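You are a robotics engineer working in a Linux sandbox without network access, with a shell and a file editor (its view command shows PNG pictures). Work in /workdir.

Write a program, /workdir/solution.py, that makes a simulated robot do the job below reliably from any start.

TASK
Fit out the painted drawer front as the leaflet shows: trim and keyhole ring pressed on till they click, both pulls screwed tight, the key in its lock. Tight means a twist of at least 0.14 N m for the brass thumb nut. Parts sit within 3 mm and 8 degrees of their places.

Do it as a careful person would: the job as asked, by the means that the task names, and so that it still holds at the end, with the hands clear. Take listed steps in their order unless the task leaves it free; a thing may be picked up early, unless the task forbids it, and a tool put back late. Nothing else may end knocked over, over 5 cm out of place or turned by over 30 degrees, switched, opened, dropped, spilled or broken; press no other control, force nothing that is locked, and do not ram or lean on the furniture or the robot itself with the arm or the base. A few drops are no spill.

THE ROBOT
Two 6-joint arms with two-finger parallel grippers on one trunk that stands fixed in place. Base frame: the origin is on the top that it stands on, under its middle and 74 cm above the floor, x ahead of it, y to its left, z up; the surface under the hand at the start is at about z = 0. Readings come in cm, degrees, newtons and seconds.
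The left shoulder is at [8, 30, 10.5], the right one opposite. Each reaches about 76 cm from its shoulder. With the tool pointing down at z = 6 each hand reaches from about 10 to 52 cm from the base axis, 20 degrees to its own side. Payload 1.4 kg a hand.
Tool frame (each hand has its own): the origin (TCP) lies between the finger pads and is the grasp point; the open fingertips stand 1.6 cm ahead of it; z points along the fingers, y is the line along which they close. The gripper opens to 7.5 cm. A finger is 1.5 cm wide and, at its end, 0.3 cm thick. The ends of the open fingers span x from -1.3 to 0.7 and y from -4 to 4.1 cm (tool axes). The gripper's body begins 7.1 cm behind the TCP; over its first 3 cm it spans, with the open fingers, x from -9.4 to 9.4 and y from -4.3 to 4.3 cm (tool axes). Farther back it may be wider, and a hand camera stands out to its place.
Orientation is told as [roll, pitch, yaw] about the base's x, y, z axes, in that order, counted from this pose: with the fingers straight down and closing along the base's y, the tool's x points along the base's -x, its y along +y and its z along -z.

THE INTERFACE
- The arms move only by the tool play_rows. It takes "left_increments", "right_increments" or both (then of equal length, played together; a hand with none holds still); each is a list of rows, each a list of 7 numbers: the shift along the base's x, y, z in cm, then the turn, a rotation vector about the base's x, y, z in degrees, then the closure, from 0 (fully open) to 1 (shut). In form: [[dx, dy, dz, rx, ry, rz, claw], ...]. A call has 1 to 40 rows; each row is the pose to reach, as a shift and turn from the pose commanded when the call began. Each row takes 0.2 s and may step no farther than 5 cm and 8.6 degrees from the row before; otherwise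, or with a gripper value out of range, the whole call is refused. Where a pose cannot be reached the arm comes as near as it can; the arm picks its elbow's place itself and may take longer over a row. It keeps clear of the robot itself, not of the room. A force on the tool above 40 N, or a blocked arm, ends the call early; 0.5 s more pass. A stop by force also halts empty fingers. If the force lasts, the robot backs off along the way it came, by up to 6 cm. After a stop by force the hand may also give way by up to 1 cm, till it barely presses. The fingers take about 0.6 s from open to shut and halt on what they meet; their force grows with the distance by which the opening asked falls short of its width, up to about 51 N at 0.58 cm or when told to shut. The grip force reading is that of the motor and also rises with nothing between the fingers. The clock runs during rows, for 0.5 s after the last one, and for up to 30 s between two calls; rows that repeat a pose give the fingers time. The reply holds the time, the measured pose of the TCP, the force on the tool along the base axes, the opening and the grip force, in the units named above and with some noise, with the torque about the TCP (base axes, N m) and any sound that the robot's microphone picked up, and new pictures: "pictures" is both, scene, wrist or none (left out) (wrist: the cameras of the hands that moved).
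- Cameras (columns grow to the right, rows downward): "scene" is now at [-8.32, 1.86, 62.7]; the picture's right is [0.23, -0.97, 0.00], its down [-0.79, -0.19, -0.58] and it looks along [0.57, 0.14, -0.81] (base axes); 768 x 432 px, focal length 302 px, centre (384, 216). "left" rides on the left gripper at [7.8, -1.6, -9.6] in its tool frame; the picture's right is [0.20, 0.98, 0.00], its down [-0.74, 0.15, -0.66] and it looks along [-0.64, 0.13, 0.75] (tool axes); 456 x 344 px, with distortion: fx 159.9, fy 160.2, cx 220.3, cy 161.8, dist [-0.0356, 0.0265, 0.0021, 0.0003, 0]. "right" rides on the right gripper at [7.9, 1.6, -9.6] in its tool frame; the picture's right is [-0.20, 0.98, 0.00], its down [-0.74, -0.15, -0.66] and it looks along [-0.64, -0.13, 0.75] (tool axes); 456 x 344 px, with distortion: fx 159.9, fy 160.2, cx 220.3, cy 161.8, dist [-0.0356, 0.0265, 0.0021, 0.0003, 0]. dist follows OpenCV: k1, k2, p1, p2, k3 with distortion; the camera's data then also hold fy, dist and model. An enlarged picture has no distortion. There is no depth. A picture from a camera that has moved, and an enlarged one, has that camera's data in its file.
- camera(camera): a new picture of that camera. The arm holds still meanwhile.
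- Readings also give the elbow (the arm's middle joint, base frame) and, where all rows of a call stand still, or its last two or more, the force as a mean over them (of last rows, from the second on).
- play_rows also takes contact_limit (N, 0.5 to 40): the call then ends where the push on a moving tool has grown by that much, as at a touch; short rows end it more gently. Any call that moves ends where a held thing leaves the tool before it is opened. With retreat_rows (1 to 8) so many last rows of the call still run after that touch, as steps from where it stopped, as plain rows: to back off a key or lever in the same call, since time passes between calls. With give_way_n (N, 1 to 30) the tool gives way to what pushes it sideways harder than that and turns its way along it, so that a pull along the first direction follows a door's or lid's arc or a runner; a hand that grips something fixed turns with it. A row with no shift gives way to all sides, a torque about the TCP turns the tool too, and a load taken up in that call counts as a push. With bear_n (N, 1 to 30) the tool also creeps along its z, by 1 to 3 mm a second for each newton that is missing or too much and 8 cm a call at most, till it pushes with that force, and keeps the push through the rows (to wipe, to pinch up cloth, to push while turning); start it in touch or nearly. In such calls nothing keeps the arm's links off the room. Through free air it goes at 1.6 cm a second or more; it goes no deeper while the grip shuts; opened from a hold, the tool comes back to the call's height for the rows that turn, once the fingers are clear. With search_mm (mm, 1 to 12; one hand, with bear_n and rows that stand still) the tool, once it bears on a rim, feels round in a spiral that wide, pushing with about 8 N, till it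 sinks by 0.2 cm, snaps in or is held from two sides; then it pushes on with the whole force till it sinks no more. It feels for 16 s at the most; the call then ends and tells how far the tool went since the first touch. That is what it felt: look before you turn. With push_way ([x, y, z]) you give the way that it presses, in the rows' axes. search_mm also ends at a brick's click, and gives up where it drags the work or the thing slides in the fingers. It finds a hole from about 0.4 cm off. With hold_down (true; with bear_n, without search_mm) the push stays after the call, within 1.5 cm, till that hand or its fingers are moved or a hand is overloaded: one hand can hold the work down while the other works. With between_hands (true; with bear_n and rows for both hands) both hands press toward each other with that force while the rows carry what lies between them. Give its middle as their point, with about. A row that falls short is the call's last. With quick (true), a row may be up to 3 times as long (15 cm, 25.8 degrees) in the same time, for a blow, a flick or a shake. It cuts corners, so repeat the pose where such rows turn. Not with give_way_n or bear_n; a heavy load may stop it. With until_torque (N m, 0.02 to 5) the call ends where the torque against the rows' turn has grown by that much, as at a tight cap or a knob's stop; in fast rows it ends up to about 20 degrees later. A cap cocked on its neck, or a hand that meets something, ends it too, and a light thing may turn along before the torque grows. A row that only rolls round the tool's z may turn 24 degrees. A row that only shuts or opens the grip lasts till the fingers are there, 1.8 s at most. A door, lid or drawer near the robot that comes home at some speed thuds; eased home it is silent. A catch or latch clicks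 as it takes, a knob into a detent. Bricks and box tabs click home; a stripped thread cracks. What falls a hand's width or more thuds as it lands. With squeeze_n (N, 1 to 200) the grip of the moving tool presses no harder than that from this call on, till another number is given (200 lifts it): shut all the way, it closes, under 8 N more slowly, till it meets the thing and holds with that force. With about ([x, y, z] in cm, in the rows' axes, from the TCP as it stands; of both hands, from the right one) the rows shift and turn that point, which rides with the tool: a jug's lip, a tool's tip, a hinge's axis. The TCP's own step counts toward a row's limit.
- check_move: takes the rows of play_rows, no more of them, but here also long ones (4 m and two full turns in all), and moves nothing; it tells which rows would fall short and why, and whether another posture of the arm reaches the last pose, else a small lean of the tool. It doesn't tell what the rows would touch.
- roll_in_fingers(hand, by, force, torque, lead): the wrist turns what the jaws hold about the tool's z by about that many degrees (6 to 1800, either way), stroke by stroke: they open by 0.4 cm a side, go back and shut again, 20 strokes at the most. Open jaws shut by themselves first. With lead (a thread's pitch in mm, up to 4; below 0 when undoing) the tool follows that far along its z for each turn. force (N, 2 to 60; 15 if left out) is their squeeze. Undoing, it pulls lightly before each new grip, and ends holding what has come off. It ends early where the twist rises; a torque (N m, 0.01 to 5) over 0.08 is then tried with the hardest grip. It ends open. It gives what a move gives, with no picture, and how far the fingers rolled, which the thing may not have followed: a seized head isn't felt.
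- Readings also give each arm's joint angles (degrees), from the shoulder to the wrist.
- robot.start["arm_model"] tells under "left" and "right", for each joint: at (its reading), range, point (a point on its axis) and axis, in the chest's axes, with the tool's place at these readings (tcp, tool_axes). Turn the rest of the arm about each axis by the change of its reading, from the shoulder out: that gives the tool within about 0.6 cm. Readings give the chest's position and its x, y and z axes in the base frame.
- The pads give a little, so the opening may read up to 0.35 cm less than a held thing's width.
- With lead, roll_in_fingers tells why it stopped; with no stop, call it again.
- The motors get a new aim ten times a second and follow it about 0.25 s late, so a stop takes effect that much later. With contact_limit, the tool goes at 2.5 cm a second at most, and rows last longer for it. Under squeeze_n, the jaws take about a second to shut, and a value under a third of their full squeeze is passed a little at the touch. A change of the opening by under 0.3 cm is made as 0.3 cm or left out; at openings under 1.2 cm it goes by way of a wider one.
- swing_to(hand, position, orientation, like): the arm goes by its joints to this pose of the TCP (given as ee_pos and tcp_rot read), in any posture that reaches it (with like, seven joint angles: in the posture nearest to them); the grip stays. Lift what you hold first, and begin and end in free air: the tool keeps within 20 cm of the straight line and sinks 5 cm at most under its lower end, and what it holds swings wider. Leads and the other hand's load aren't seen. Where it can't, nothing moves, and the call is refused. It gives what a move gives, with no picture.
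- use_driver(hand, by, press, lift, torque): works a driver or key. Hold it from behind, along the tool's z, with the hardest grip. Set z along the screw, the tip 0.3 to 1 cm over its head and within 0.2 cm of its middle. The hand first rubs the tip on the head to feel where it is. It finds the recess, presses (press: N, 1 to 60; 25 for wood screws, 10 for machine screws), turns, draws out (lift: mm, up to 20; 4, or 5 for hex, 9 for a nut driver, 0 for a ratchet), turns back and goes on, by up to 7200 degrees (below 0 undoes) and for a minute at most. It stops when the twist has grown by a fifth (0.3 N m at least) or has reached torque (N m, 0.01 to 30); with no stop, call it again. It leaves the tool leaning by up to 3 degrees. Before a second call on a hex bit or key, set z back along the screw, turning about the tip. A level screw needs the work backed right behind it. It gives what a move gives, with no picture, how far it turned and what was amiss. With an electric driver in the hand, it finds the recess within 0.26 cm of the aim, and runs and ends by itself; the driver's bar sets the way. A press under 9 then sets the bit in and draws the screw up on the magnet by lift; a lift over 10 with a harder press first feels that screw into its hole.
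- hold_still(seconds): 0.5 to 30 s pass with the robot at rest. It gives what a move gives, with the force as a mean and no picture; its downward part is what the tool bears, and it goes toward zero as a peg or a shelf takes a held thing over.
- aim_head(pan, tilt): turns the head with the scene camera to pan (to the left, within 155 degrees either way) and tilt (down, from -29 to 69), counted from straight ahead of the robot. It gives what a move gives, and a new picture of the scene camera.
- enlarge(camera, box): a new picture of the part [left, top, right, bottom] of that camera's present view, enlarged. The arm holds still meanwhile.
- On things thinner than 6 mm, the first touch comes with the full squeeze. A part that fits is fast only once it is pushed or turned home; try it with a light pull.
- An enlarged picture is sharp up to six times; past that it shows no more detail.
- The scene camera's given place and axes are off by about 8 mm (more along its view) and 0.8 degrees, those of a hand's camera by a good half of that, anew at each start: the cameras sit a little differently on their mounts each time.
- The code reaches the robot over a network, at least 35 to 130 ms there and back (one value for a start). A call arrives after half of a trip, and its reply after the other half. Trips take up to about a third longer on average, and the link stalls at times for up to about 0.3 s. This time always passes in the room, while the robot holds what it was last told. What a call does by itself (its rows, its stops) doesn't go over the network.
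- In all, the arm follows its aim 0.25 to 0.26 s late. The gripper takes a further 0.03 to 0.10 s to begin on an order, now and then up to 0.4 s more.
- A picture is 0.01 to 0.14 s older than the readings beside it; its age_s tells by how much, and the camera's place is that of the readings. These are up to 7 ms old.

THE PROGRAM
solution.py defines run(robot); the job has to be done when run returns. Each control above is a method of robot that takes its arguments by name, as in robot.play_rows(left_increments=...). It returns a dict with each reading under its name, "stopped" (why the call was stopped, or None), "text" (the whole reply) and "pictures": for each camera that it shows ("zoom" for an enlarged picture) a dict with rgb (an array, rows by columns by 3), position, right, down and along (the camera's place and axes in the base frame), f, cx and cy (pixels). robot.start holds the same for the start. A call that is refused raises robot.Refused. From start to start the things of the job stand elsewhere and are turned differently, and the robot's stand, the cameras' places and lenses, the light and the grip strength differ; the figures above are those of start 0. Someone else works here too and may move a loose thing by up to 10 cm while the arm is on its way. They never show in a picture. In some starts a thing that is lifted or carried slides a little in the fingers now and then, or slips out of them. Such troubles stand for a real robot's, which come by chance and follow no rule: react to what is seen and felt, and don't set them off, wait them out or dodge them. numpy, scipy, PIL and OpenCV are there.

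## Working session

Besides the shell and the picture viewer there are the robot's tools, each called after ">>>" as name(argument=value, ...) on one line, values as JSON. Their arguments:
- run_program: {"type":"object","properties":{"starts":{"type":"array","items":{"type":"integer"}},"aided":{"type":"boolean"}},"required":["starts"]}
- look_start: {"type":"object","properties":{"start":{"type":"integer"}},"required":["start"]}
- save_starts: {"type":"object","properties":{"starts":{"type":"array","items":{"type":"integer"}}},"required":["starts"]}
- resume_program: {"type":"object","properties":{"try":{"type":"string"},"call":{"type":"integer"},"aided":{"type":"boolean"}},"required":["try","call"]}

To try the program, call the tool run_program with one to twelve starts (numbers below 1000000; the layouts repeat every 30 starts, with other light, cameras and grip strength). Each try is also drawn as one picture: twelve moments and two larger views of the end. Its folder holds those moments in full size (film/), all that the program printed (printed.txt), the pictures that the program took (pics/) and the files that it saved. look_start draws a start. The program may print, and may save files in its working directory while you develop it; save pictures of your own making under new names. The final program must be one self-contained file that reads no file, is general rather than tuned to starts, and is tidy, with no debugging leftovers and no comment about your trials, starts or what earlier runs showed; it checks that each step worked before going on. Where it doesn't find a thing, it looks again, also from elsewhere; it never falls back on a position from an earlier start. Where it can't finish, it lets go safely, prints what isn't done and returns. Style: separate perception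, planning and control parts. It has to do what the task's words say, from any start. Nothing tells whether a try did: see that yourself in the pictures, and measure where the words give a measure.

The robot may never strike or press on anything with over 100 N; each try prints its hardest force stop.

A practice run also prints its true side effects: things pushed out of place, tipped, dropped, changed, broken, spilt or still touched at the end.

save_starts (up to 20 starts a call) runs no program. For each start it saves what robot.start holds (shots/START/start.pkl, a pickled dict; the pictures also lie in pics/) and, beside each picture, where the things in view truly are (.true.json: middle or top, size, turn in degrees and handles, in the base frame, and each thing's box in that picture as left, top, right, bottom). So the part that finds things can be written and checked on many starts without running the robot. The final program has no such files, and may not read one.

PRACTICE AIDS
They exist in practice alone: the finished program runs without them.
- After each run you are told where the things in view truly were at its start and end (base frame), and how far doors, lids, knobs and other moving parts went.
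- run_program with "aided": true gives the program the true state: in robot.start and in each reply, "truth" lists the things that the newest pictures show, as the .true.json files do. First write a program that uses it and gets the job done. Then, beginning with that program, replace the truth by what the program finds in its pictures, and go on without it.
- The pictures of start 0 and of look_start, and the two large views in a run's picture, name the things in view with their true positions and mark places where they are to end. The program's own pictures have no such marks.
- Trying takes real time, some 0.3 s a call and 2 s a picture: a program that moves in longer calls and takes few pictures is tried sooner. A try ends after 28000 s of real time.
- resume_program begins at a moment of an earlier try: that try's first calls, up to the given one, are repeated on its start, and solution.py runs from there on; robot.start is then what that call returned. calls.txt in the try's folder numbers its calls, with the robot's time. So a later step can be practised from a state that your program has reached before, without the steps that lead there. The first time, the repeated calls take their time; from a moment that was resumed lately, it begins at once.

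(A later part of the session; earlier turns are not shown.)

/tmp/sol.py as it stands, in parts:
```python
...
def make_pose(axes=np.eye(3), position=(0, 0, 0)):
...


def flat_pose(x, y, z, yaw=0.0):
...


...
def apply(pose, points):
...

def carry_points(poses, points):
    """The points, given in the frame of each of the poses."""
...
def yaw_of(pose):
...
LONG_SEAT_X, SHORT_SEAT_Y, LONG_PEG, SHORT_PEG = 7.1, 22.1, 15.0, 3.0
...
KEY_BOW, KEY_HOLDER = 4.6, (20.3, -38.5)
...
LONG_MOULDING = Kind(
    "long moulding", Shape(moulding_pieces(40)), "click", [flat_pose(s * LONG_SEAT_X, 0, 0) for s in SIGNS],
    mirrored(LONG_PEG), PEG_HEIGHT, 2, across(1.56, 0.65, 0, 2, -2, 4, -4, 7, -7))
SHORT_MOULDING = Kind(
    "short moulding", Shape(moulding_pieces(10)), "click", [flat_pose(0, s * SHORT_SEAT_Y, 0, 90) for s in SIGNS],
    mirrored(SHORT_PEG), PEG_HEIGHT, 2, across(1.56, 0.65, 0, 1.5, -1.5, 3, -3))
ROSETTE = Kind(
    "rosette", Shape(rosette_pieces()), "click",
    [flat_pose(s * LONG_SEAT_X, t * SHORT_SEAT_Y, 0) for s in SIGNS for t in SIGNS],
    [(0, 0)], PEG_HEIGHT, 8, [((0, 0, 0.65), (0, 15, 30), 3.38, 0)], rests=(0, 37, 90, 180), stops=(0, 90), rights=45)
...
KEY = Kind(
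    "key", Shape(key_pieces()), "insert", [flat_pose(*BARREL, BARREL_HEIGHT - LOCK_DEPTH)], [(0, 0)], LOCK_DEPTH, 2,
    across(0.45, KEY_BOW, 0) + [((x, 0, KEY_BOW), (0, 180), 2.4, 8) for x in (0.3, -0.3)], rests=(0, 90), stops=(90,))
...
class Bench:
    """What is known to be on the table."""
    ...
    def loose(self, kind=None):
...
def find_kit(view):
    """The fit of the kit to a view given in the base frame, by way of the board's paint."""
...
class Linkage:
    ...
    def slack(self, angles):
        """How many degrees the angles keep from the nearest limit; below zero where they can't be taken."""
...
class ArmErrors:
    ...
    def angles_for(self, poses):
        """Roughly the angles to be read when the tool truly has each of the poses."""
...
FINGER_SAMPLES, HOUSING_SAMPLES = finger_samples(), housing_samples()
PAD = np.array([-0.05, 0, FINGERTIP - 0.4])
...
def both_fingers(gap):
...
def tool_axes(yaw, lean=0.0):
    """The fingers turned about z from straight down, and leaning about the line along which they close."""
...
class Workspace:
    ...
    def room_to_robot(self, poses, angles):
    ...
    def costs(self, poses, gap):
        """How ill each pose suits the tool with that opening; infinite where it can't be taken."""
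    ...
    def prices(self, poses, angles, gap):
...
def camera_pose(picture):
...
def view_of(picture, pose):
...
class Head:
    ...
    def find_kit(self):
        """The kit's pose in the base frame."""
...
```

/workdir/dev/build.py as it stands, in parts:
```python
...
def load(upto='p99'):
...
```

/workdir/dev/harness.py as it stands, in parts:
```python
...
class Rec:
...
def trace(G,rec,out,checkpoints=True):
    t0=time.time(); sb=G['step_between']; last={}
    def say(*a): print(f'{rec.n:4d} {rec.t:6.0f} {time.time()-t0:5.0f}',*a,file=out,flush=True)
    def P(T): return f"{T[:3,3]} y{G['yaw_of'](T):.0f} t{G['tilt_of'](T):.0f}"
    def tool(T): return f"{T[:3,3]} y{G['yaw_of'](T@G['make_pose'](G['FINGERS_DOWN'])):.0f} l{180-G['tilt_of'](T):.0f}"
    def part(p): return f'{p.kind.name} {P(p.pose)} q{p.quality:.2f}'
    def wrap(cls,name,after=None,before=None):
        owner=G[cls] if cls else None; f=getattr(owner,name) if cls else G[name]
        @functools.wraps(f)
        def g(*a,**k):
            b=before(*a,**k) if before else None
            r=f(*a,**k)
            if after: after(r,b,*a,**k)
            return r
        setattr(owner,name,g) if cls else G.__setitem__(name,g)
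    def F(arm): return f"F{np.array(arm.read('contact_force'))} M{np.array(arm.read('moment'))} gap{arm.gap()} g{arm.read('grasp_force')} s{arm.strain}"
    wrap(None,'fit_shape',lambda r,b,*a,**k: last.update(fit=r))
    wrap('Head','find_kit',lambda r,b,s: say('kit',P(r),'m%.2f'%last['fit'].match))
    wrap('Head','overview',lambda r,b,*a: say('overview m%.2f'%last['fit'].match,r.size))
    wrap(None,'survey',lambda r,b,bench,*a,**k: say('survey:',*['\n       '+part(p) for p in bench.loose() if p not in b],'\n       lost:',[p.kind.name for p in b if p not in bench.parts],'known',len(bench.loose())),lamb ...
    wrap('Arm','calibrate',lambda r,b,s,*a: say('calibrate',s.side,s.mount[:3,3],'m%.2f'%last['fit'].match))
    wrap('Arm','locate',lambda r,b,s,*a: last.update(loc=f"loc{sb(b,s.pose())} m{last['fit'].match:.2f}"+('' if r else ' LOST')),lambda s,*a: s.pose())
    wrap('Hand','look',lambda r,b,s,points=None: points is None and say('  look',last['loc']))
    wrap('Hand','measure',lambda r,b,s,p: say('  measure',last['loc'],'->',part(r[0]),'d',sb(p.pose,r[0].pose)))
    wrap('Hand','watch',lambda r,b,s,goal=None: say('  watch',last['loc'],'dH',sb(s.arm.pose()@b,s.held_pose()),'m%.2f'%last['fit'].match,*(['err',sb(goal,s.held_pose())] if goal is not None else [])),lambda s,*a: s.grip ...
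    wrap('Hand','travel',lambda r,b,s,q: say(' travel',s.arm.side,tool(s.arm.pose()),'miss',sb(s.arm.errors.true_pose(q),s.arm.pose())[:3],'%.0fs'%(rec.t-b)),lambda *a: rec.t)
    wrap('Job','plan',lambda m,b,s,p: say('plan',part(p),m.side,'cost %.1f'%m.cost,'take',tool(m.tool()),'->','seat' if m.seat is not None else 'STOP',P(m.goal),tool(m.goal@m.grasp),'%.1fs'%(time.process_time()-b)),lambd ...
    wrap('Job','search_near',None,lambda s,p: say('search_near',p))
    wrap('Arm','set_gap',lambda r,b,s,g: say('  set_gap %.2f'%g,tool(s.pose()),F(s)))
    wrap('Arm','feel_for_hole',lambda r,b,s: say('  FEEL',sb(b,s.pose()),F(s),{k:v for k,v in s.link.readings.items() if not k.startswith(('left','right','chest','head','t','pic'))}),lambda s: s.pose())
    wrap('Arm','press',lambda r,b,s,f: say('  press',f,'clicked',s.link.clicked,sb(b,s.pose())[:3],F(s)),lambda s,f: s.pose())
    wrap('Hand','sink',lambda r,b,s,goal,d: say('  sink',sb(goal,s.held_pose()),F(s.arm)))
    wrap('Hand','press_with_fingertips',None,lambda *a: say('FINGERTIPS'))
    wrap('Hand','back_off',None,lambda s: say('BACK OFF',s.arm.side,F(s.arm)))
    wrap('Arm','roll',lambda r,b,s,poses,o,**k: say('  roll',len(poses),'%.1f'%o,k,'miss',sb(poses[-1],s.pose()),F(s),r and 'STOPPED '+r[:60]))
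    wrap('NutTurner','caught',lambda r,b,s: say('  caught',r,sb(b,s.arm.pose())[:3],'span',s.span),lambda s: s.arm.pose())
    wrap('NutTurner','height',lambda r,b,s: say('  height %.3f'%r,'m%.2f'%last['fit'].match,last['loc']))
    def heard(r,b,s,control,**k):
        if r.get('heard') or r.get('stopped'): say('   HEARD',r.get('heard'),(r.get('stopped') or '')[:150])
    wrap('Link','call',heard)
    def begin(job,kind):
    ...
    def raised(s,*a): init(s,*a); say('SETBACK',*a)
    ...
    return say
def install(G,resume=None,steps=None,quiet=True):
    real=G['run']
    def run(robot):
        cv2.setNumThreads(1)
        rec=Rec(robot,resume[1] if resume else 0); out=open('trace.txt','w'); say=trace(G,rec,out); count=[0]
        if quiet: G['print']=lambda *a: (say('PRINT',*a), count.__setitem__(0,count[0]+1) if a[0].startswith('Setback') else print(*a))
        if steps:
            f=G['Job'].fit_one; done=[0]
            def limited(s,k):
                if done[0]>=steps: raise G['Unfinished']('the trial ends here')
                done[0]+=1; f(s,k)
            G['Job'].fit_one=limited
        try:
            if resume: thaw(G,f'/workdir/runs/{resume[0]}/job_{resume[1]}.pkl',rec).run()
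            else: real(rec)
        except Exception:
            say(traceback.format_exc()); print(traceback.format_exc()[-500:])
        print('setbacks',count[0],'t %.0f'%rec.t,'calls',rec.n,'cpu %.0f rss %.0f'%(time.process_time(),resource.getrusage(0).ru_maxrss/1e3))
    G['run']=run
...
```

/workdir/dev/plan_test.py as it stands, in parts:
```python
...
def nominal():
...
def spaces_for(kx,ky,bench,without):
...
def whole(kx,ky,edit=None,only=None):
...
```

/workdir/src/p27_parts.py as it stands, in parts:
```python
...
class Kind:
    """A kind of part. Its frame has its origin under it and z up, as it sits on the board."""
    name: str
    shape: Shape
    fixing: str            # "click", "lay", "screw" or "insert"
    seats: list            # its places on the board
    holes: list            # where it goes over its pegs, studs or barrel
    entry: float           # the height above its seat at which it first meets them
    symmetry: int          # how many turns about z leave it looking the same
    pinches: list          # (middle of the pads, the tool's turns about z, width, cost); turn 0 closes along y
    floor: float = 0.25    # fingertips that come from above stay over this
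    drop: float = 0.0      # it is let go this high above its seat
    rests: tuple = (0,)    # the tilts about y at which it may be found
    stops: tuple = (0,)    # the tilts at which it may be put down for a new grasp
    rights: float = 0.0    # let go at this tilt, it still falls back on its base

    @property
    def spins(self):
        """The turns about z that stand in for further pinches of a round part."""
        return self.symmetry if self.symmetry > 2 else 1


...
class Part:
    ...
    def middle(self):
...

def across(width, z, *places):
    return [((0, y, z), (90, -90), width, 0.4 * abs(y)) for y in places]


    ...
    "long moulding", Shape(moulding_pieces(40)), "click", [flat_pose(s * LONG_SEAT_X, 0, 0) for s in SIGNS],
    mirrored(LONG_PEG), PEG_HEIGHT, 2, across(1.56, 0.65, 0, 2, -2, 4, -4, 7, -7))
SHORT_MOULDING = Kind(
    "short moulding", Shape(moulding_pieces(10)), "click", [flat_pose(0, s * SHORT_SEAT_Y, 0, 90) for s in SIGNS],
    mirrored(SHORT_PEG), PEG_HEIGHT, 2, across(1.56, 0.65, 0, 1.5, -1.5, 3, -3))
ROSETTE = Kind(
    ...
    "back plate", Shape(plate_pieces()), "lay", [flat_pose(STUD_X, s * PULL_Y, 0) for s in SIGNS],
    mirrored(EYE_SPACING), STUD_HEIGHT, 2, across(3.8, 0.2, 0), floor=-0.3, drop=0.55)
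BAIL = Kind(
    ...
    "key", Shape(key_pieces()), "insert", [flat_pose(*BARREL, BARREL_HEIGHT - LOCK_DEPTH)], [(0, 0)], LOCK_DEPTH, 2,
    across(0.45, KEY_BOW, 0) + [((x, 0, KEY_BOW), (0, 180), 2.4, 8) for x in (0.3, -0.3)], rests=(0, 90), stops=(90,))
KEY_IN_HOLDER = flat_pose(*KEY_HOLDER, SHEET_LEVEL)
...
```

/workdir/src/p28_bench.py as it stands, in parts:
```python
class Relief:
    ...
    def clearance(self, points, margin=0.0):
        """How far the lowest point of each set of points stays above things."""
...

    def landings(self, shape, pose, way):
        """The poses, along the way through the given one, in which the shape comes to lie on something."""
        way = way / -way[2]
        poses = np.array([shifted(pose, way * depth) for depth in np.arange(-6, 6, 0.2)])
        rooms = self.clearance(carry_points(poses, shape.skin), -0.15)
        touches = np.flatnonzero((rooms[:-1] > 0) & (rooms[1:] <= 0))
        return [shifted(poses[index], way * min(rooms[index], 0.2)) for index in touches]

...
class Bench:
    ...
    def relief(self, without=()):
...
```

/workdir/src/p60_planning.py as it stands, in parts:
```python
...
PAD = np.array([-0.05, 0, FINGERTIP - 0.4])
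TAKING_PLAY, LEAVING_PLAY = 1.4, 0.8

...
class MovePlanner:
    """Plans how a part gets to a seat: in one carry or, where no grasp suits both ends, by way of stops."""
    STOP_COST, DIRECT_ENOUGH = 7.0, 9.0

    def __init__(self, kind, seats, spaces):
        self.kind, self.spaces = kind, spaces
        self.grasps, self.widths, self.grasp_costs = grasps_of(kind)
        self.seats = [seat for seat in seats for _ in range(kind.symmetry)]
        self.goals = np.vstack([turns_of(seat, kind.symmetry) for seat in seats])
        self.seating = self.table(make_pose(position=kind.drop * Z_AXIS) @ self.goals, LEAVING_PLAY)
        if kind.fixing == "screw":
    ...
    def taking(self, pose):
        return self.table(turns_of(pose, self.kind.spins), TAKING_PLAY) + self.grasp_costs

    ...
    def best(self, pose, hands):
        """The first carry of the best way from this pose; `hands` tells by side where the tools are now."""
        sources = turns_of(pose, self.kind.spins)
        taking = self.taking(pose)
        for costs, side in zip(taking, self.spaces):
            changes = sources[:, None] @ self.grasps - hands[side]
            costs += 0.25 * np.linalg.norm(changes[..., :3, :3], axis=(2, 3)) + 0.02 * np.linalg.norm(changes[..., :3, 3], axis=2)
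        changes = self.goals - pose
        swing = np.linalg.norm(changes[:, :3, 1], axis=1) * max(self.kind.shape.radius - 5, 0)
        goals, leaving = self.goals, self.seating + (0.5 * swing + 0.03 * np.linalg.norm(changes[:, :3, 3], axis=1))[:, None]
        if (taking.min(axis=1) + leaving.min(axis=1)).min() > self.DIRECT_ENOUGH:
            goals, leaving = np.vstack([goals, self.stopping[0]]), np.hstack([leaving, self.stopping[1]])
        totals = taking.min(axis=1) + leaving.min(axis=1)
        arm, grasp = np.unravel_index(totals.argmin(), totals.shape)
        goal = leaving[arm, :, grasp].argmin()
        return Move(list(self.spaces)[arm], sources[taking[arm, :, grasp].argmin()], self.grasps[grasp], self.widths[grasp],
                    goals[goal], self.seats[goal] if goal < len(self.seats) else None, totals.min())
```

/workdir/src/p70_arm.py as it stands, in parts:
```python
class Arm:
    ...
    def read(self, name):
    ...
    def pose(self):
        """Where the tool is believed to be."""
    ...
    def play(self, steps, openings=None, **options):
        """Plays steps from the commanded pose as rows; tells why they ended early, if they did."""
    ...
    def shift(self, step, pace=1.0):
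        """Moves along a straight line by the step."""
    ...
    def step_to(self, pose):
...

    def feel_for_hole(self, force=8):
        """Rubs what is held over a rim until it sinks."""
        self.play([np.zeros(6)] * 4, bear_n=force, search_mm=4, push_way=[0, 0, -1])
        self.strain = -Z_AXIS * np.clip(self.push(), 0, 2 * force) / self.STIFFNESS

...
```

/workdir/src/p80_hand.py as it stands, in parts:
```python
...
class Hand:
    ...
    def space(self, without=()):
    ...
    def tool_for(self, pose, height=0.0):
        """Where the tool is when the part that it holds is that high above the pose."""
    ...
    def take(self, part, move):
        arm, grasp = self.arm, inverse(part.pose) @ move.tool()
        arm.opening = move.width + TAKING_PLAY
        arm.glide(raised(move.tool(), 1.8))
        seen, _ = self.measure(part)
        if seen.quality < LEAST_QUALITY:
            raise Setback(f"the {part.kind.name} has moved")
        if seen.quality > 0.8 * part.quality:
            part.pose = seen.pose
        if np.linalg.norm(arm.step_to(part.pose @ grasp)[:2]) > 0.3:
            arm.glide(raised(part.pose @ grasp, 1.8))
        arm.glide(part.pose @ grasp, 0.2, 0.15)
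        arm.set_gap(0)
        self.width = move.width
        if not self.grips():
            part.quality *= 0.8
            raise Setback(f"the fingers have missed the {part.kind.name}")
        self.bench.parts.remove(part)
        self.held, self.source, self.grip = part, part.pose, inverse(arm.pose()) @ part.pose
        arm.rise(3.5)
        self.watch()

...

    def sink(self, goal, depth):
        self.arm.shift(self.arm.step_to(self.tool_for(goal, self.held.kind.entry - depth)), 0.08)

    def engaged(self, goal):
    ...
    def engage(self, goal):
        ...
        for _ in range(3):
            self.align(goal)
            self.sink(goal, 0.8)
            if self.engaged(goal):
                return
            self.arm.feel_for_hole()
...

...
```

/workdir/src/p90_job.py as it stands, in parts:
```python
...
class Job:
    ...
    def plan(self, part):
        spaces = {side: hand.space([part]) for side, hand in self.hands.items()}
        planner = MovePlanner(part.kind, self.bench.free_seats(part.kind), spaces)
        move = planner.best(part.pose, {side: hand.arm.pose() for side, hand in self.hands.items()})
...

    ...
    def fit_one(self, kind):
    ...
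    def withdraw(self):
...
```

```bash
cd /workdir && python3 - <<'E'
import re
def sub(path,a,b,n=1):
    s=open(path).read(); assert s.count(a)>=1,(path,a); 
    if n==1: assert s.count(a)==1,(path,a,s.count(a))
    open(path,'w').write(s.replace(a,b))
P='src/p27_parts.py'
sub(P,'''    floor: float = 0.25    # fingertips that come from above stay over this
''','''    floor: float = 0.25    # fingertips that come from above stay over this
    play: float = 1.4      # the fingers come opened this much wider than it is
''')
sub(P,'''def across(width, z, *places):
    return [((0, y, z), (90, -90), width, 0.4 * abs(y)) for y in places]
''','''def across(width, z, places=(0,), pegs=np.inf):
    """Pinches across a long part, the dearer the farther they are from its middle."""
    return [((0, y, z), (90, -90), width, 0.4 * abs(y) + 6 * (y / pegs) ** 2) for y in places]
''')
sub(P,'across(1.56, 0.65, 0, 2, -2, 4, -4, 7, -7)','across(1.56, 0.65, (0, 2, -2, 4, -4, 7, -7), LONG_PEG)')
sub(P,'across(1.56, 0.65, 0, 1.5, -1.5, 3, -3)','across(1.56, 0.65, (0, 1.5, -1.5, 3, -3), SHORT_PEG)')
sub(P,'across(3.8, 0.2, 0), floor=-0.3,','across(3.8, 0.2), floor=-0.3, play=0.9,')
sub(P,'across(0.45, KEY_BOW, 0)','across(0.45, KEY_BOW)')
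P='src/p60_planning.py'
sub(P,'TAKING_PLAY, LEAVING_PLAY = 1.4, 0.8','LEAVING_PLAY = 0.8')
sub(P,'self.kind.spins), TAKING_PLAY)','self.kind.spins), self.kind.play)')
sub(P,'''            costs += 0.25 * np.linalg.norm(changes[..., :3, :3], axis=(2, 3)) + 0.02 * np.linalg.norm(changes[..., :3, 3], axis=2)
''','''            ways = np.linalg.norm(changes[..., :2, 3], axis=2)
            costs += 0.25 * np.linalg.norm(changes[..., :3, :3], axis=(2, 3)) + 0.02 * ways + 0.4 * np.minimum(ways, 2.5)
''')
sub(P,'STOP_COST, DIRECT_ENOUGH = 7.0, 9.0','STOP_COST, DIRECT_ENOUGH = 7.0, 10.0')
P='src/p80_hand.py'
sub(P,'move.width + TAKING_PLAY','move.width + part.kind.play')
sub(P,'''    def sink(self, goal, depth):
        self.arm.shift(self.arm.step_to(self.tool_for(goal, self.held.kind.entry - depth)), 0.08)
''','''    def sink(self, goal, depth):
        self.arm.shift(self.arm.step_to(self.tool_for(goal, self.held.kind.entry - depth)), 0.08)
''')
sub(P,'''            self.sink(goal, 0.8)
            if self.engaged(goal):
''','''            self.sink(goal, 0.6)
            self.arm.wriggle(0.6 if self.held.kind.fixing == "click" else 0.3)
            if self.engaged(goal):
''')
P='src/p70_arm.py'
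sub(P,'''    def feel_for_hole(self, force=8):
''','''    def wriggle(self, depth):
        """Goes down in small circles, so that a snug fit finds its way."""
        shares = np.linspace(0, 1, 13)[1:]
        circles = 0.35 * np.minimum(1, 3 * np.sin(np.pi * shares)) * np.exp(4j * np.pi * shares)
        self.play([np.array([point.real, point.imag, -depth * share, 0, 0, 0]) for point, share in zip(circles, shares)])

    def feel_for_hole(self, force=8):
''')
P='src/p90_job.py'
sub(P,'move.width + TAKING_PLAY','move.width + part.kind.play')
sub(P,'''        spaces = {side: hand.space([part]) for side, hand in self.hands.items()}
''','''        part.pose = self.bench.relief([part]).unsunk(part.kind.shape, part.pose)
        spaces = {side: hand.space([part]) for side, hand in self.hands.items()}
''')
P='src/p28_bench.py'
sub(P,'''    def landings(self, shape, pose, way):
''','''    def unsunk(self, shape, pose):
        """The pose, raised where it has been measured a little too low."""
        depth = -self.clearance(apply(pose, shape.skin), -0.3)
        return raised(pose, depth * (0 < depth < 0.45))

    def landings(self, shape, pose, way):
''')
P='dev/harness.py'
sub(P,"def install(G,resume=None,steps=None,quiet=True):","def install(G,resume=None,steps=None,quiet=True,only=None,wall=None):")
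sub(P,"        try:\n            if resume:","""        t0=time.time()
        if wall:
            f2=G['Job'].carry
            def timed(s,k):
                if time.time()-t0>wall: raise G['Unfinished']('the trial ends here')
                return f2(s,k)
            G['Job'].carry=timed
        start=int(os.getcwd().split('start')[-1].split('_')[0]) if only else 0
        if only and start in only:
            K=dict(zip('LSRlrgPBNK',G['LEAFLET_ORDER']))
            def some(job):
                left=''
                for c in only[start]:
                    try: job.fit_one(K[c])
                    except G['Unfinished'] as e: say('UNFINISHED',e); left+=c
                job.withdraw(); print('left:',left)
            G['Job'].run=some
        try:
            if resume:""")
sub(P,"    wrap('Hand','press_with_fingertips'","    wrap('Arm','wriggle',lambda r,b,s,d: say('  wriggle',sb(b,s.pose()),F(s)),lambda s,d: s.pose())\n    wrap('Hand','press_with_fingertips'")
E
python3 dev/plan_test.py 2>&1 | cut -c1-600; python3 - <<'E'
import json,glob
for s in range(20):
    f=glob.glob(f'/workdir/shots/{s}/pics/*scene*.true.json')
    if not f: continue
    T=json.load(open(f[0]))
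    T=T if isinstance(T,list) else T.get('things',T)
    if s==0: print(T[0])
    break
E
```

```text
29.2 2 long m l3(8>8) | long m l6(15>15) | short  l2(0>0) | short  r2(0>0) | rosett l3(0>0) | rosett l6(23>23) | rosett r3(0>0) | rosett r6(23>23) | left l l3(0>0) | right  r3(0>0) | keyhol l3(0>0) | back p l4(0>0) | back p r4(0>0) | bail l4(8>8) | bail r4(8>8) | thumb  l2(0>0) | thumb  l3(0>0) | thumb  r3(0>0) | thumb  r3(0>0) | key r4(8>8)
29.2 22 long m l3(0>0) | long m l3(0>0) | short  l2(0>0) | short  r3(0>0) | rosett l3(8>8) | rosett l5(8>8) | rosett r5(15>15) | rosett r7(23>23) | left l l3(8>8) | right  l8(30>30) | keyhol l5(23>23) | back p l3(0>0) | back p r4(8>8) | bail l3(0>0) | bail r4(8>8) | thumb  l3(0>0) | thumb  l4(0>0) | thumb  r3(0>0) | thumb  r9(0>0)@[-16, -27, -3]t0 1.2s l3(0>0) | key r11(38>38)
29.2 -18 long m r3(0>0) | long m r3(0>0) | short  l3(0>0) | short  r2(0>0) | rosett l5(0>0) | rosett l6(23>23) | rosett r3(8>8) | rosett r4(8>8) | left l l10(0>0)@[-18, 23, -3]t0 0.5s r4(8>8) | right  r3(0>0) | keyhol l6(23>23) | back p l4(8>8) | back p r3(0>0) | bail l4(8>8) | bail r3(0>0) | thumb  l3(0>0) | thumb  l9(0>0)@[-16, 23, -3]t0 1.1s r3(0>0) | thumb  r3(0>0) | thumb  r3(0>0) | key r6(15>15)
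24.2 12 long m l3(0>0) | long m l3(0>0) | short  l2(0>0) | short  r2(0>0) | rosett l3(0>0) | rosett l4(0>0) | rosett r4(0>0) | rosett r24(0>0)@[-2, -13, 0]t0 2.5s l19(8>8) | left l l2(0>0) | right  r3(0>0) | keyhol l3(0>0) | back p l3(0>0) | back p r4(8>8) | bail l3(0>0) | bail r4(8>8) | thumb  l2(0>0) | thumb  l2(0>0) | thumb  r3(0>0) | thumb  r3(0>0) | key r5(15>15)
29.2 12 long m l3(0>0) | long m l4(8>8) | short  l2(0>0) | short  r2(0>0) | rosett l3(0>0) | rosett l4(0>0) | rosett r4(8>8) | rosett r6(23>23) | left l l3(0>0) | right  r3(0>0) | keyhol l4(8>8) | back p l3(0>0) | back p r4(0>0) | bail l3(0>0) | bail r4(8>8) | thumb  l2(0>0) | thumb  l3(0>0) | thumb  r3(0>0) | thumb  r3(0>0) | key r5(15>15)
{'name': 'brass back plate', 'centre': [22.0, 36.5, 2.9], 'size': [12.0, 3.8, 1.4], 'yaw': -90.0, 'tilt': 0, 'foot_top_z': [2.2, 3.7], 'box': [266, 224, 293, 241]}
```

```bash
cd /workdir && cat > dev/t.py <<'E'
import sys; sys.path.insert(0,'/workdir/dev')
from plan_test import *
import os
K=[]
for s in sorted(map(int,os.listdir('shots'))):
    st=pickle.load(open(f'shots/{s}/start.pkl','rb')); p=st['pictures']['scene']
    f=find_kit(view_of(p,camera_pose(p))); K.append((s,*f.pose[:2,3].round(0),round(yaw_of(f.pose)),round(f.match,2)))
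print([(a,int(b),int(c),d) for a,b,c,d,e in K])
for kx,ky in sorted({(24.2 if k[1]<27 else 29.2,round((k[2]-2)/5)*5+2) for k in K}): whole(kx,ky,only=[ROSETTE,KEY])
E
python3 dev/t.py 2>&1 | cut -c1-420
```

```text
[(0, 29, 2, -1), (1, 30, 16, 1), (2, 23, 7, 0), (3, 29, 12, 0), (4, 29, 21, 0), (5, 27, -17, 0), (6, 30, 22, 1), (7, 28, 12, 0), (8, 29, 1, 0), (9, 26, 7, 0), (10, 25, 12, 0), (11, 29, 17, 0), (12, 31, 2, 0), (13, 29, 13, 0), (14, 28, 1, 0), (15, 30, 3, 0), (16, 30, 11, -1), (17, 29, 21, 0), (18, 24, 13, 1), (19, 29, 16, 0)]
24.2 7 rosett l3(0>0) | rosett l5(8>8) | rosett r3(0>0) | rosett r25(0>0)@[-2, -8, 0]t0 2.9s l20(8>8) | key r4(8>8)
24.2 12 rosett l3(0>0) | rosett l4(0>0) | rosett r4(0>0) | rosett r24(0>0)@[-2, -13, 0]t0 2.7s l19(8>8) | key r5(15>15)
29.2 -18 rosett l5(0>0) | rosett l6(23>23) | rosett r3(8>8) | rosett r4(8>8) | key r6(15>15)
29.2 2 rosett l3(0>0) | rosett l6(23>23) | rosett r3(0>0) | rosett r6(23>23) | key r4(8>8)
29.2 12 rosett l3(0>0) | rosett l4(0>0) | rosett r4(8>8) | rosett r6(23>23) | key r5(15>15)
29.2 17 rosett l3(8>8) | rosett l4(8>8) | rosett r4(8>8) | rosett r6(23>23) | key r8(30>30)
29.2 22 rosett l3(8>8) | rosett l5(8>8) | rosett r5(15>15) | rosett r7(23>23) | key r11(38>38)
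```

```bash
cd /workdir && cat > dev/t.py <<'E'
import sys; sys.path.insert(0,'/workdir/dev')
from plan_test import *
for kx,ky in ((24.2,12),(24.2,7)):
    b=Bench(); b.parts=nominal()
    for k in (LONG_MOULDING,SHORT_MOULDING):
        for p,s in zip(b.loose(k),k.seats): p.pose=p.seat=s
    sp=spaces_for(kx,ky,b,[]); seat=ROSETTE.seats[3]
    for side,w in sp.items():
        rows=[]
        for yaw in range(0,360,15):
            for ln in np.arange(-45,46,7.5):
                for up in (0,0.2,0.36):
                    ax=tool_axes(yaw,ln); T=make_pose(ax,(0,0,.65)-ax@PAD); T=raised(T,max(0,.25-apply(T,FINGER_SAMPLES)[:,2].min()))@flat_pose(0,0,-up); T=seat@T
                    q=w.errors.angles_for(T[None]); sl=w.linkage.slack(q)[0]
                    if sl<-3: continue
                    f=carry_points(T[None],both_fingers(3.38+.8)); f2=carry_points(T[None],both_fingers(3.38+.4)); f3=carry_points(T[None],both_fingers(3.3))
                    rows.append((w.prices(T[None],q,4.18)[0],yaw,ln,up,sl,w.relief.clearance(f)[0],w.relief.clearance(f,.15)[0],w.relief.clearance(f3)[0],w.room_to_robot(T[None],q)[0],q[0,5],w.costs(T[None],4.18)[0]))
        rows.sort(); print(kx,ky,side); print(np.array(rows[:9]).round(2))
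E
python3 dev/t.py 2>&1 | cut -c1-200
```

```text
24.2 12 left
[[  1.09 225.     0.     0.    12.8    0.25   0.25   0.25   9.48 -55.5    1.09]
 [  1.09 225.     0.     0.2   12.37   0.45   0.45   0.45   9.48 -55.5    1.09]
 [  1.09 225.     0.     0.36  12.02   0.61   0.61   0.61   9.48 -55.5    1.09]
 [  1.16 315.    -7.5    0.36  20.05   0.61   0.19   0.61   6.35  28.07   1.16]
 [  1.22 225.     7.5    0.36   5.17   0.61   0.61   0.61   8.45 -52.85   2.22]
 [  1.22 225.     7.5    0.2    5.55   0.45   0.45   0.45   8.47 -52.87   2.15]
 [  1.22 225.     7.5    0.     6.03   0.25   0.25   0.25   8.49 -52.89   2.06]
 [  1.24 225.    -7.5    0.    18.65   0.25   0.25   0.25  10.59 -57.88   1.24]
 [  1.24 225.    -7.5    0.2   18.24   0.45   0.45   0.45  10.62 -57.91   1.24]]
24.2 12 right
[[  0.57  45.   -15.     0.36  35.79   0.67   0.6    0.6    4.31  15.69   0.57]
 [  0.62  45.    -7.5    0.36  31.76   0.43   0.19   0.43   5.38  14.52   0.62]
 [  1.27  45.   -22.5    0.36  29.6    0.69   0.58   0.58   3.59  16.84   1.27]
 [  1.28 135.    -7.5    0.36  26.83   0.61   0.19   0.61   9.92 -69.33   1.28]
 [  1.45 315.    -7.5    0.36  12.86   0.61   0.19   0.61   6.35 101.14   1.45]
 [  1.57  45.   -15.     0.2   35.57   0.44   0.44   0.44   4.34  15.66   1.57]
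 [  1.73 135.   -15.     0.2   27.79   0.44   0.44   0.44  10.33 -74.65   1.73]
 [  1.73 135.   -15.     0.36  27.38   0.6    0.6    0.6   10.34 -74.75   1.73]
 [  1.91 315.   -15.     0.2    6.53   0.44   0.44   0.44   5.37 107.47   1.91]]
24.2 7 left
[[  1.09 225.     0.     0.    -0.16   0.25   0.25   0.25   5.96 -54.43    inf]
 [  1.09 225.     0.     0.2   -0.77   0.45   0.45   0.45   5.96 -54.43    inf]
 [  1.09 225.     0.     0.36  -1.27   0.61   0.61   0.61   5.96 -54.43    inf]
 [  1.17 315.    -7.5    0.36   9.75   0.61   0.19   0.61   8.37  29.78   1.68]
 [  1.24 225.    -7.5    0.     9.12   0.25   0.25   0.25   7.07 -56.51   1.75]
 [  1.24 225.    -7.5    0.2    8.67   0.45   0.45   0.45   7.1  -56.53   1.85]
 [  1.24 225.    -7.5    0.36   8.3    0.61   0.61   0.61   7.12 -56.55   1.93]
 [  1.59 315.   -15.     0.2   23.2    0.44   0.44   0.44   8.44  30.59   1.59]
 [  1.59 315.   -15.     0.36  22.92   0.6    0.6    0.6    8.45  30.62   1.59]]
24.2 7 right
[[  1.31 135.    -7.5    0.36  23.71   0.61   0.19   0.61   6.6  -75.65   1.31]
 [  1.4  315.    -7.5    0.36  21.31   0.61   0.19   0.61   6.65  92.33   1.4 ]
 [  1.77 135.   -15.     0.2   23.33   0.44   0.44   0.44   6.5  -82.7    1.77]
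 [  1.77 135.   -15.     0.36  22.91   0.6    0.6    0.6    6.52 -82.83   1.77]
 [  1.86 315.   -15.     0.2   14.02   0.44   0.44   0.44   6.76  99.98   1.86]
 [  1.86 315.   -15.     0.36  13.89   0.6    0.6    0.6    6.8  100.11   1.86]
 [  2.51 135.   -22.5    0.    22.31   0.25   0.18   0.25   6.46 -90.16   2.51]
 [  2.51 135.   -22.5    0.2   21.75   0.43   0.43   0.43   6.49 -90.42   2.51]
 [  2.51 135.   -22.5    0.36  21.31   0.58   0.58   0.58   6.51 -90.62   2.51]]
```

```bash
cd /workdir && sed -i 's/ROSETTE.seats\[3\]/ROSETTE.seats[2]/; s/rows\[:9\]/rows[:14]/' dev/t.py && python3 dev/t.py 2>&1 | cut -c1-200
```

```text
24.2 12 left
[[  10.11  315.      7.5     0.36   17.39    0.14   -0.05   -0.05    1.32  -42.52   10.11]
 [  11.48  135.     -7.5     0.36    8.39    0.61    0.61    0.61    0.04  105.61   11.52]
 [  13.4   315.      0.      0.36   18.26    0.22    0.01    0.22    0.6   -49.13   13.4 ]
 [  14.18  300.    -30.      0.36    6.07    0.1     0.1     0.56    0.38 -107.93   14.69]
 [  17.56  120.     37.5     0.36   14.47    0.16   -0.      0.54    0.44   36.6    17.56]
 [  19.46  120.     45.      0.36   13.75    0.24    0.05    0.5     0.68   30.75   19.46]
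 [  19.75   30.     30.      0.36    8.46    0.07   -0.06   -0.22    0.65    4.04   20.19]
 [  20.09  315.      0.      0.2    18.66    0.06   -0.15    0.06    0.54  -49.13   20.09]
 [  20.54  120.     30.      0.36   14.97    0.07   -0.06    0.56    0.35   43.05   20.54]
 [  26.4   315.      7.5     0.2    17.79   -0.02   -0.21   -0.21    1.25  -42.57   26.4 ]
 [  27.52  315.     15.      0.36   16.06   -0.11   -0.12   -0.12    2.06  -36.9    27.52]
 [  27.88  315.     15.      0.2    16.46   -0.11   -0.27   -0.27    1.99  -36.98   27.88]
 [  31.28  300.    -22.5     0.36   11.63   -0.01   -0.01    0.52    0.19  -94.75   31.28]
 [  31.97   30.     22.5     0.36   11.82   -0.03   -0.14   -0.      0.      4.66   31.97]]
24.2 12 right
[[   inf  60.   -45.     0.    11.46  -0.18  -0.18   0.25  -0.98  17.09    inf]
 [   inf  60.   -45.     0.2   13.8    0.16   0.16   0.39  -1.09  17.13    inf]
 [   inf  60.   -45.     0.36  15.32   0.5    0.27   0.5   -1.18  17.17    inf]
 [   inf  75.   -45.     0.    26.18  -0.74  -0.78   0.02  -0.31   4.29    inf]
 [   inf  75.   -45.     0.2   27.22  -0.41  -0.6    0.39  -0.33   4.3     inf]
 [   inf  75.   -45.     0.36  28.02  -0.13  -0.33   0.5   -0.34   4.31    inf]
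 [   inf  90.   -45.     0.    24.3   -1.07  -1.1   -0.47   1.16  -8.16    inf]
 [   inf  90.   -45.     0.2   25.4   -0.93  -0.93  -0.33   1.14  -8.18    inf]
 [   inf  90.   -45.     0.36  26.24  -0.62  -0.81  -0.21   1.12  -8.2     inf]]
24.2 7 left
[[11.19 45.   -7.5   0.36 18.84  0.61  0.19  0.61  0.11 42.53 11.19]
 [13.15 45.   -7.5   0.2  19.26  0.45  0.03  0.45  0.07 42.47 13.15]
 [13.46 45.    7.5   0.36 17.11  0.14 -0.05  0.14  0.64 31.21 13.46]
 [13.52 45.    0.    0.36 18.44  0.22  0.01  0.22  0.57 36.27 13.52]
 [18.53 45.   -7.5   0.   19.78  0.07 -0.16  0.07  0.02 42.39 18.53]
 [20.18 45.    0.    0.2  18.85  0.06 -0.15  0.06  0.51 36.27 20.18]
 [23.13 45.   15.    0.36 15.34  0.04 -0.11  0.04  0.58 26.99 23.13]
 [29.59 45.    7.5   0.2  17.51 -0.02 -0.21 -0.02  0.61 31.25 29.59]
 [34.96 45.   15.    0.2  15.73 -0.11 -0.27 -0.11  0.57 27.05 34.96]
 [36.11 45.    0.    0.   19.36 -0.14 -0.35 -0.14  0.45 36.27 36.11]
 [39.72 45.    7.5   0.   18.01 -0.22 -0.4  -0.22  0.56 31.3  39.72]
 [43.22 45.   22.5   0.36 13.24 -0.26 -0.26 -0.26  0.41 23.37 43.22]
 [44.23 45.   22.5   0.2  13.62 -0.28 -0.34 -0.28  0.39 23.44 44.23]
 [44.71 45.   15.    0.   16.22 -0.31 -0.49 -0.31  0.55 27.13 44.71]]
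24.2 7 right
[[ 14.36  60.   -37.5    0.36  34.82   0.19   0.19   0.54   0.14  17.83  14.36]
 [ 15.82  60.   -45.     0.36  54.62   0.5    0.27   0.5    0.24  16.69  15.82]
 [ 16.07  60.   -45.     0.2   54.3    0.16   0.16   0.39   0.28  16.65  16.07]
 [ 20.54  60.   -37.5    0.2   34.47   0.07   0.07   0.41   0.13  17.8   20.54]
 [ 37.83  75.   -37.5    0.36  40.02  -0.15  -0.3    0.47   0.94   3.97  37.83]
 [ 43.11  60.   -45.     0.    53.9   -0.18  -0.18   0.25   0.27  16.6   43.11]
 [ 45.73  60.   -37.5    0.    34.03  -0.26  -0.26   0.19   0.1   17.76  45.73]
 [ 51.63 120.   -45.     0.    35.28  -0.47  -0.51  -0.23   2.92 -37.4   51.63]
 [ 51.65  75.   -37.5    0.2   39.67  -0.43  -0.45   0.07   0.94   3.96  51.65]
 [ 51.91 315.    37.5    0.36  -2.37  -0.58  -0.58  -0.58   3.75 116.37    inf]
 [ 52.92 315.    37.5    0.2   -2.48  -0.65  -0.71  -0.65   3.67 116.48    inf]
 [ 58.64  90.   -37.5    0.36  38.72  -0.62  -0.79  -0.15   1.28  -9.68  58.64]
 [ 58.65  90.   -37.5    0.2   38.37  -0.75  -0.91  -0.28   1.27  -9.66  58.65]
 [ 58.66  90.   -37.5    0.    37.93  -1.07  -1.07  -0.44   1.27  -9.64  58.66]]
```

```bash
cd /workdir && cat > dev/sub.py <<'E'
def sub(path,a,b,n=1):
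    if not path.startswith(('src','dev','/')):
        import glob; path=glob.glob(f'/workdir/src/{path}*.py')[0]
    s=open(path).read(); assert s.count(a)>=1,(path,a)
    if n==1: assert s.count(a)==1,(path,a,s.count(a))
    open(path,'w').write(s.replace(a,b))
E
python3 - <<'E'
import sys; sys.path.insert(0,'dev')
from sub import sub
sub('p60','''kind.symmetry)[:, None]

    def table''','''kind.symmetry)[:, None]
        unavoidable = (self.seating + self.grasp_costs).min(axis=(0, 2)).reshape(len(seats), -1).min(axis=1)
        self.seating -= np.repeat(np.nan_to_num(unavoidable, posinf=0), kind.symmetry)[:, None]

    def table''')
sub('p60','STOP_COST, DIRECT_ENOUGH = 7.0, 10.0','STOP_COST, DIRECT_ENOUGH = 7.0, 9.0')
E
python3 dev/plan_test.py 2>&1 | cut -c1-600
python3 dev/build.py "only={0:'gKlrRR',2:'LLSSRRRR',11:'RRRRgK',1:'PPBBNN',3:'PBNN',4:'KglrPB',5:'PPBBNN',6:'rlKgPBN'},wall=1500"
```

```text
29.2 2 long m l3(8>8) | long m l6(15>15) | short  l2(0>0) | short  r2(0>0) | rosett l2(0>0) | rosett l4(23>23) | rosett r2(0>0) | rosett r4(23>23) | left l l3(0>0) | right  r3(0>0) | keyhol l3(0>0) | back p l4(0>0) | back p r4(0>0) | bail l4(8>8) | bail r4(8>8) | thumb  l2(0>0) | thumb  l3(0>0) | thumb  r2(0>0) | thumb  r3(0>0) | key r4(8>8)
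29.2 22 long m l3(0>0) | long m l3(0>0) | short  l2(0>0) | short  r3(0>0) | rosett l2(8>8) | rosett l3(8>8) | rosett r4(15>15) | rosett r5(23>23) | left l l3(8>8) | right  l8(30>30) | keyhol l5(23>23) | back p l3(0>0) | back p r4(8>8) | bail l3(0>0) | bail r4(8>8) | thumb  l3(0>0) | thumb  l4(0>0) | thumb  r3(0>0) | thumb  r9(0>0)@[-16, -27, -3]t0 1.5s l3(0>0) | key r11(38>38)
29.2 -18 long m r3(0>0) | long m r3(0>0) | short  l3(0>0) | short  r2(0>0) | rosett l4(0>0) | rosett l5(23>23) | rosett r2(8>8) | rosett r3(8>8) | left l l10(0>0)@[-18, 23, -3]t0 0.6s r4(8>8) | right  r3(0>0) | keyhol l6(23>23) | back p l4(8>8) | back p r3(0>0) | bail l4(8>8) | bail r3(0>0) | thumb  l3(0>0) | thumb  l9(0>0)@[-16, 23, -3]t0 1.4s r3(0>0) | thumb  r2(0>0) | thumb  r3(0>0) | key r6(15>15)
24.2 12 long m l3(0>0) | long m l3(0>0) | short  l2(0>0) | short  r2(0>0) | rosett l2(0>0) | rosett l3(8>8) | rosett r2(0>0) | rosett r5(23>23) | left l l2(0>0) | right  r3(0>0) | keyhol l3(0>0) | back p l3(0>0) | back p r4(8>8) | bail l3(0>0) | bail r4(8>8) | thumb  l2(0>0) | thumb  l2(0>0) | thumb  r3(0>0) | thumb  r3(0>0) | key r5(15>15)
29.2 12 long m l3(0>0) | long m l4(8>8) | short  l2(0>0) | short  r2(0>0) | rosett l2(0>0) | rosett l3(0>0) | rosett r3(8>8) | rosett r5(23>23) | left l l2(0>0) | right  r3(0>0) | keyhol l4(8>8) | back p l3(0>0) | back p r4(0>0) | bail l3(0>0) | bail r4(8>8) | thumb  l2(0>0) | thumb  l3(0>0) | thumb  r3(0>0) | thumb  r3(0>0) | key r5(15>15)
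```

```bash
cd /workdir && python3 dev/build.py "only={0:'gKlrRR',2:'LLSSRRRR',11:'RRRRgK',1:'PPBBNN',3:'PBNN',4:'rlgKPB',5:'PPBBNN',6:'PBNrlgK'},wall=1500"
```

```text
(no output)
```

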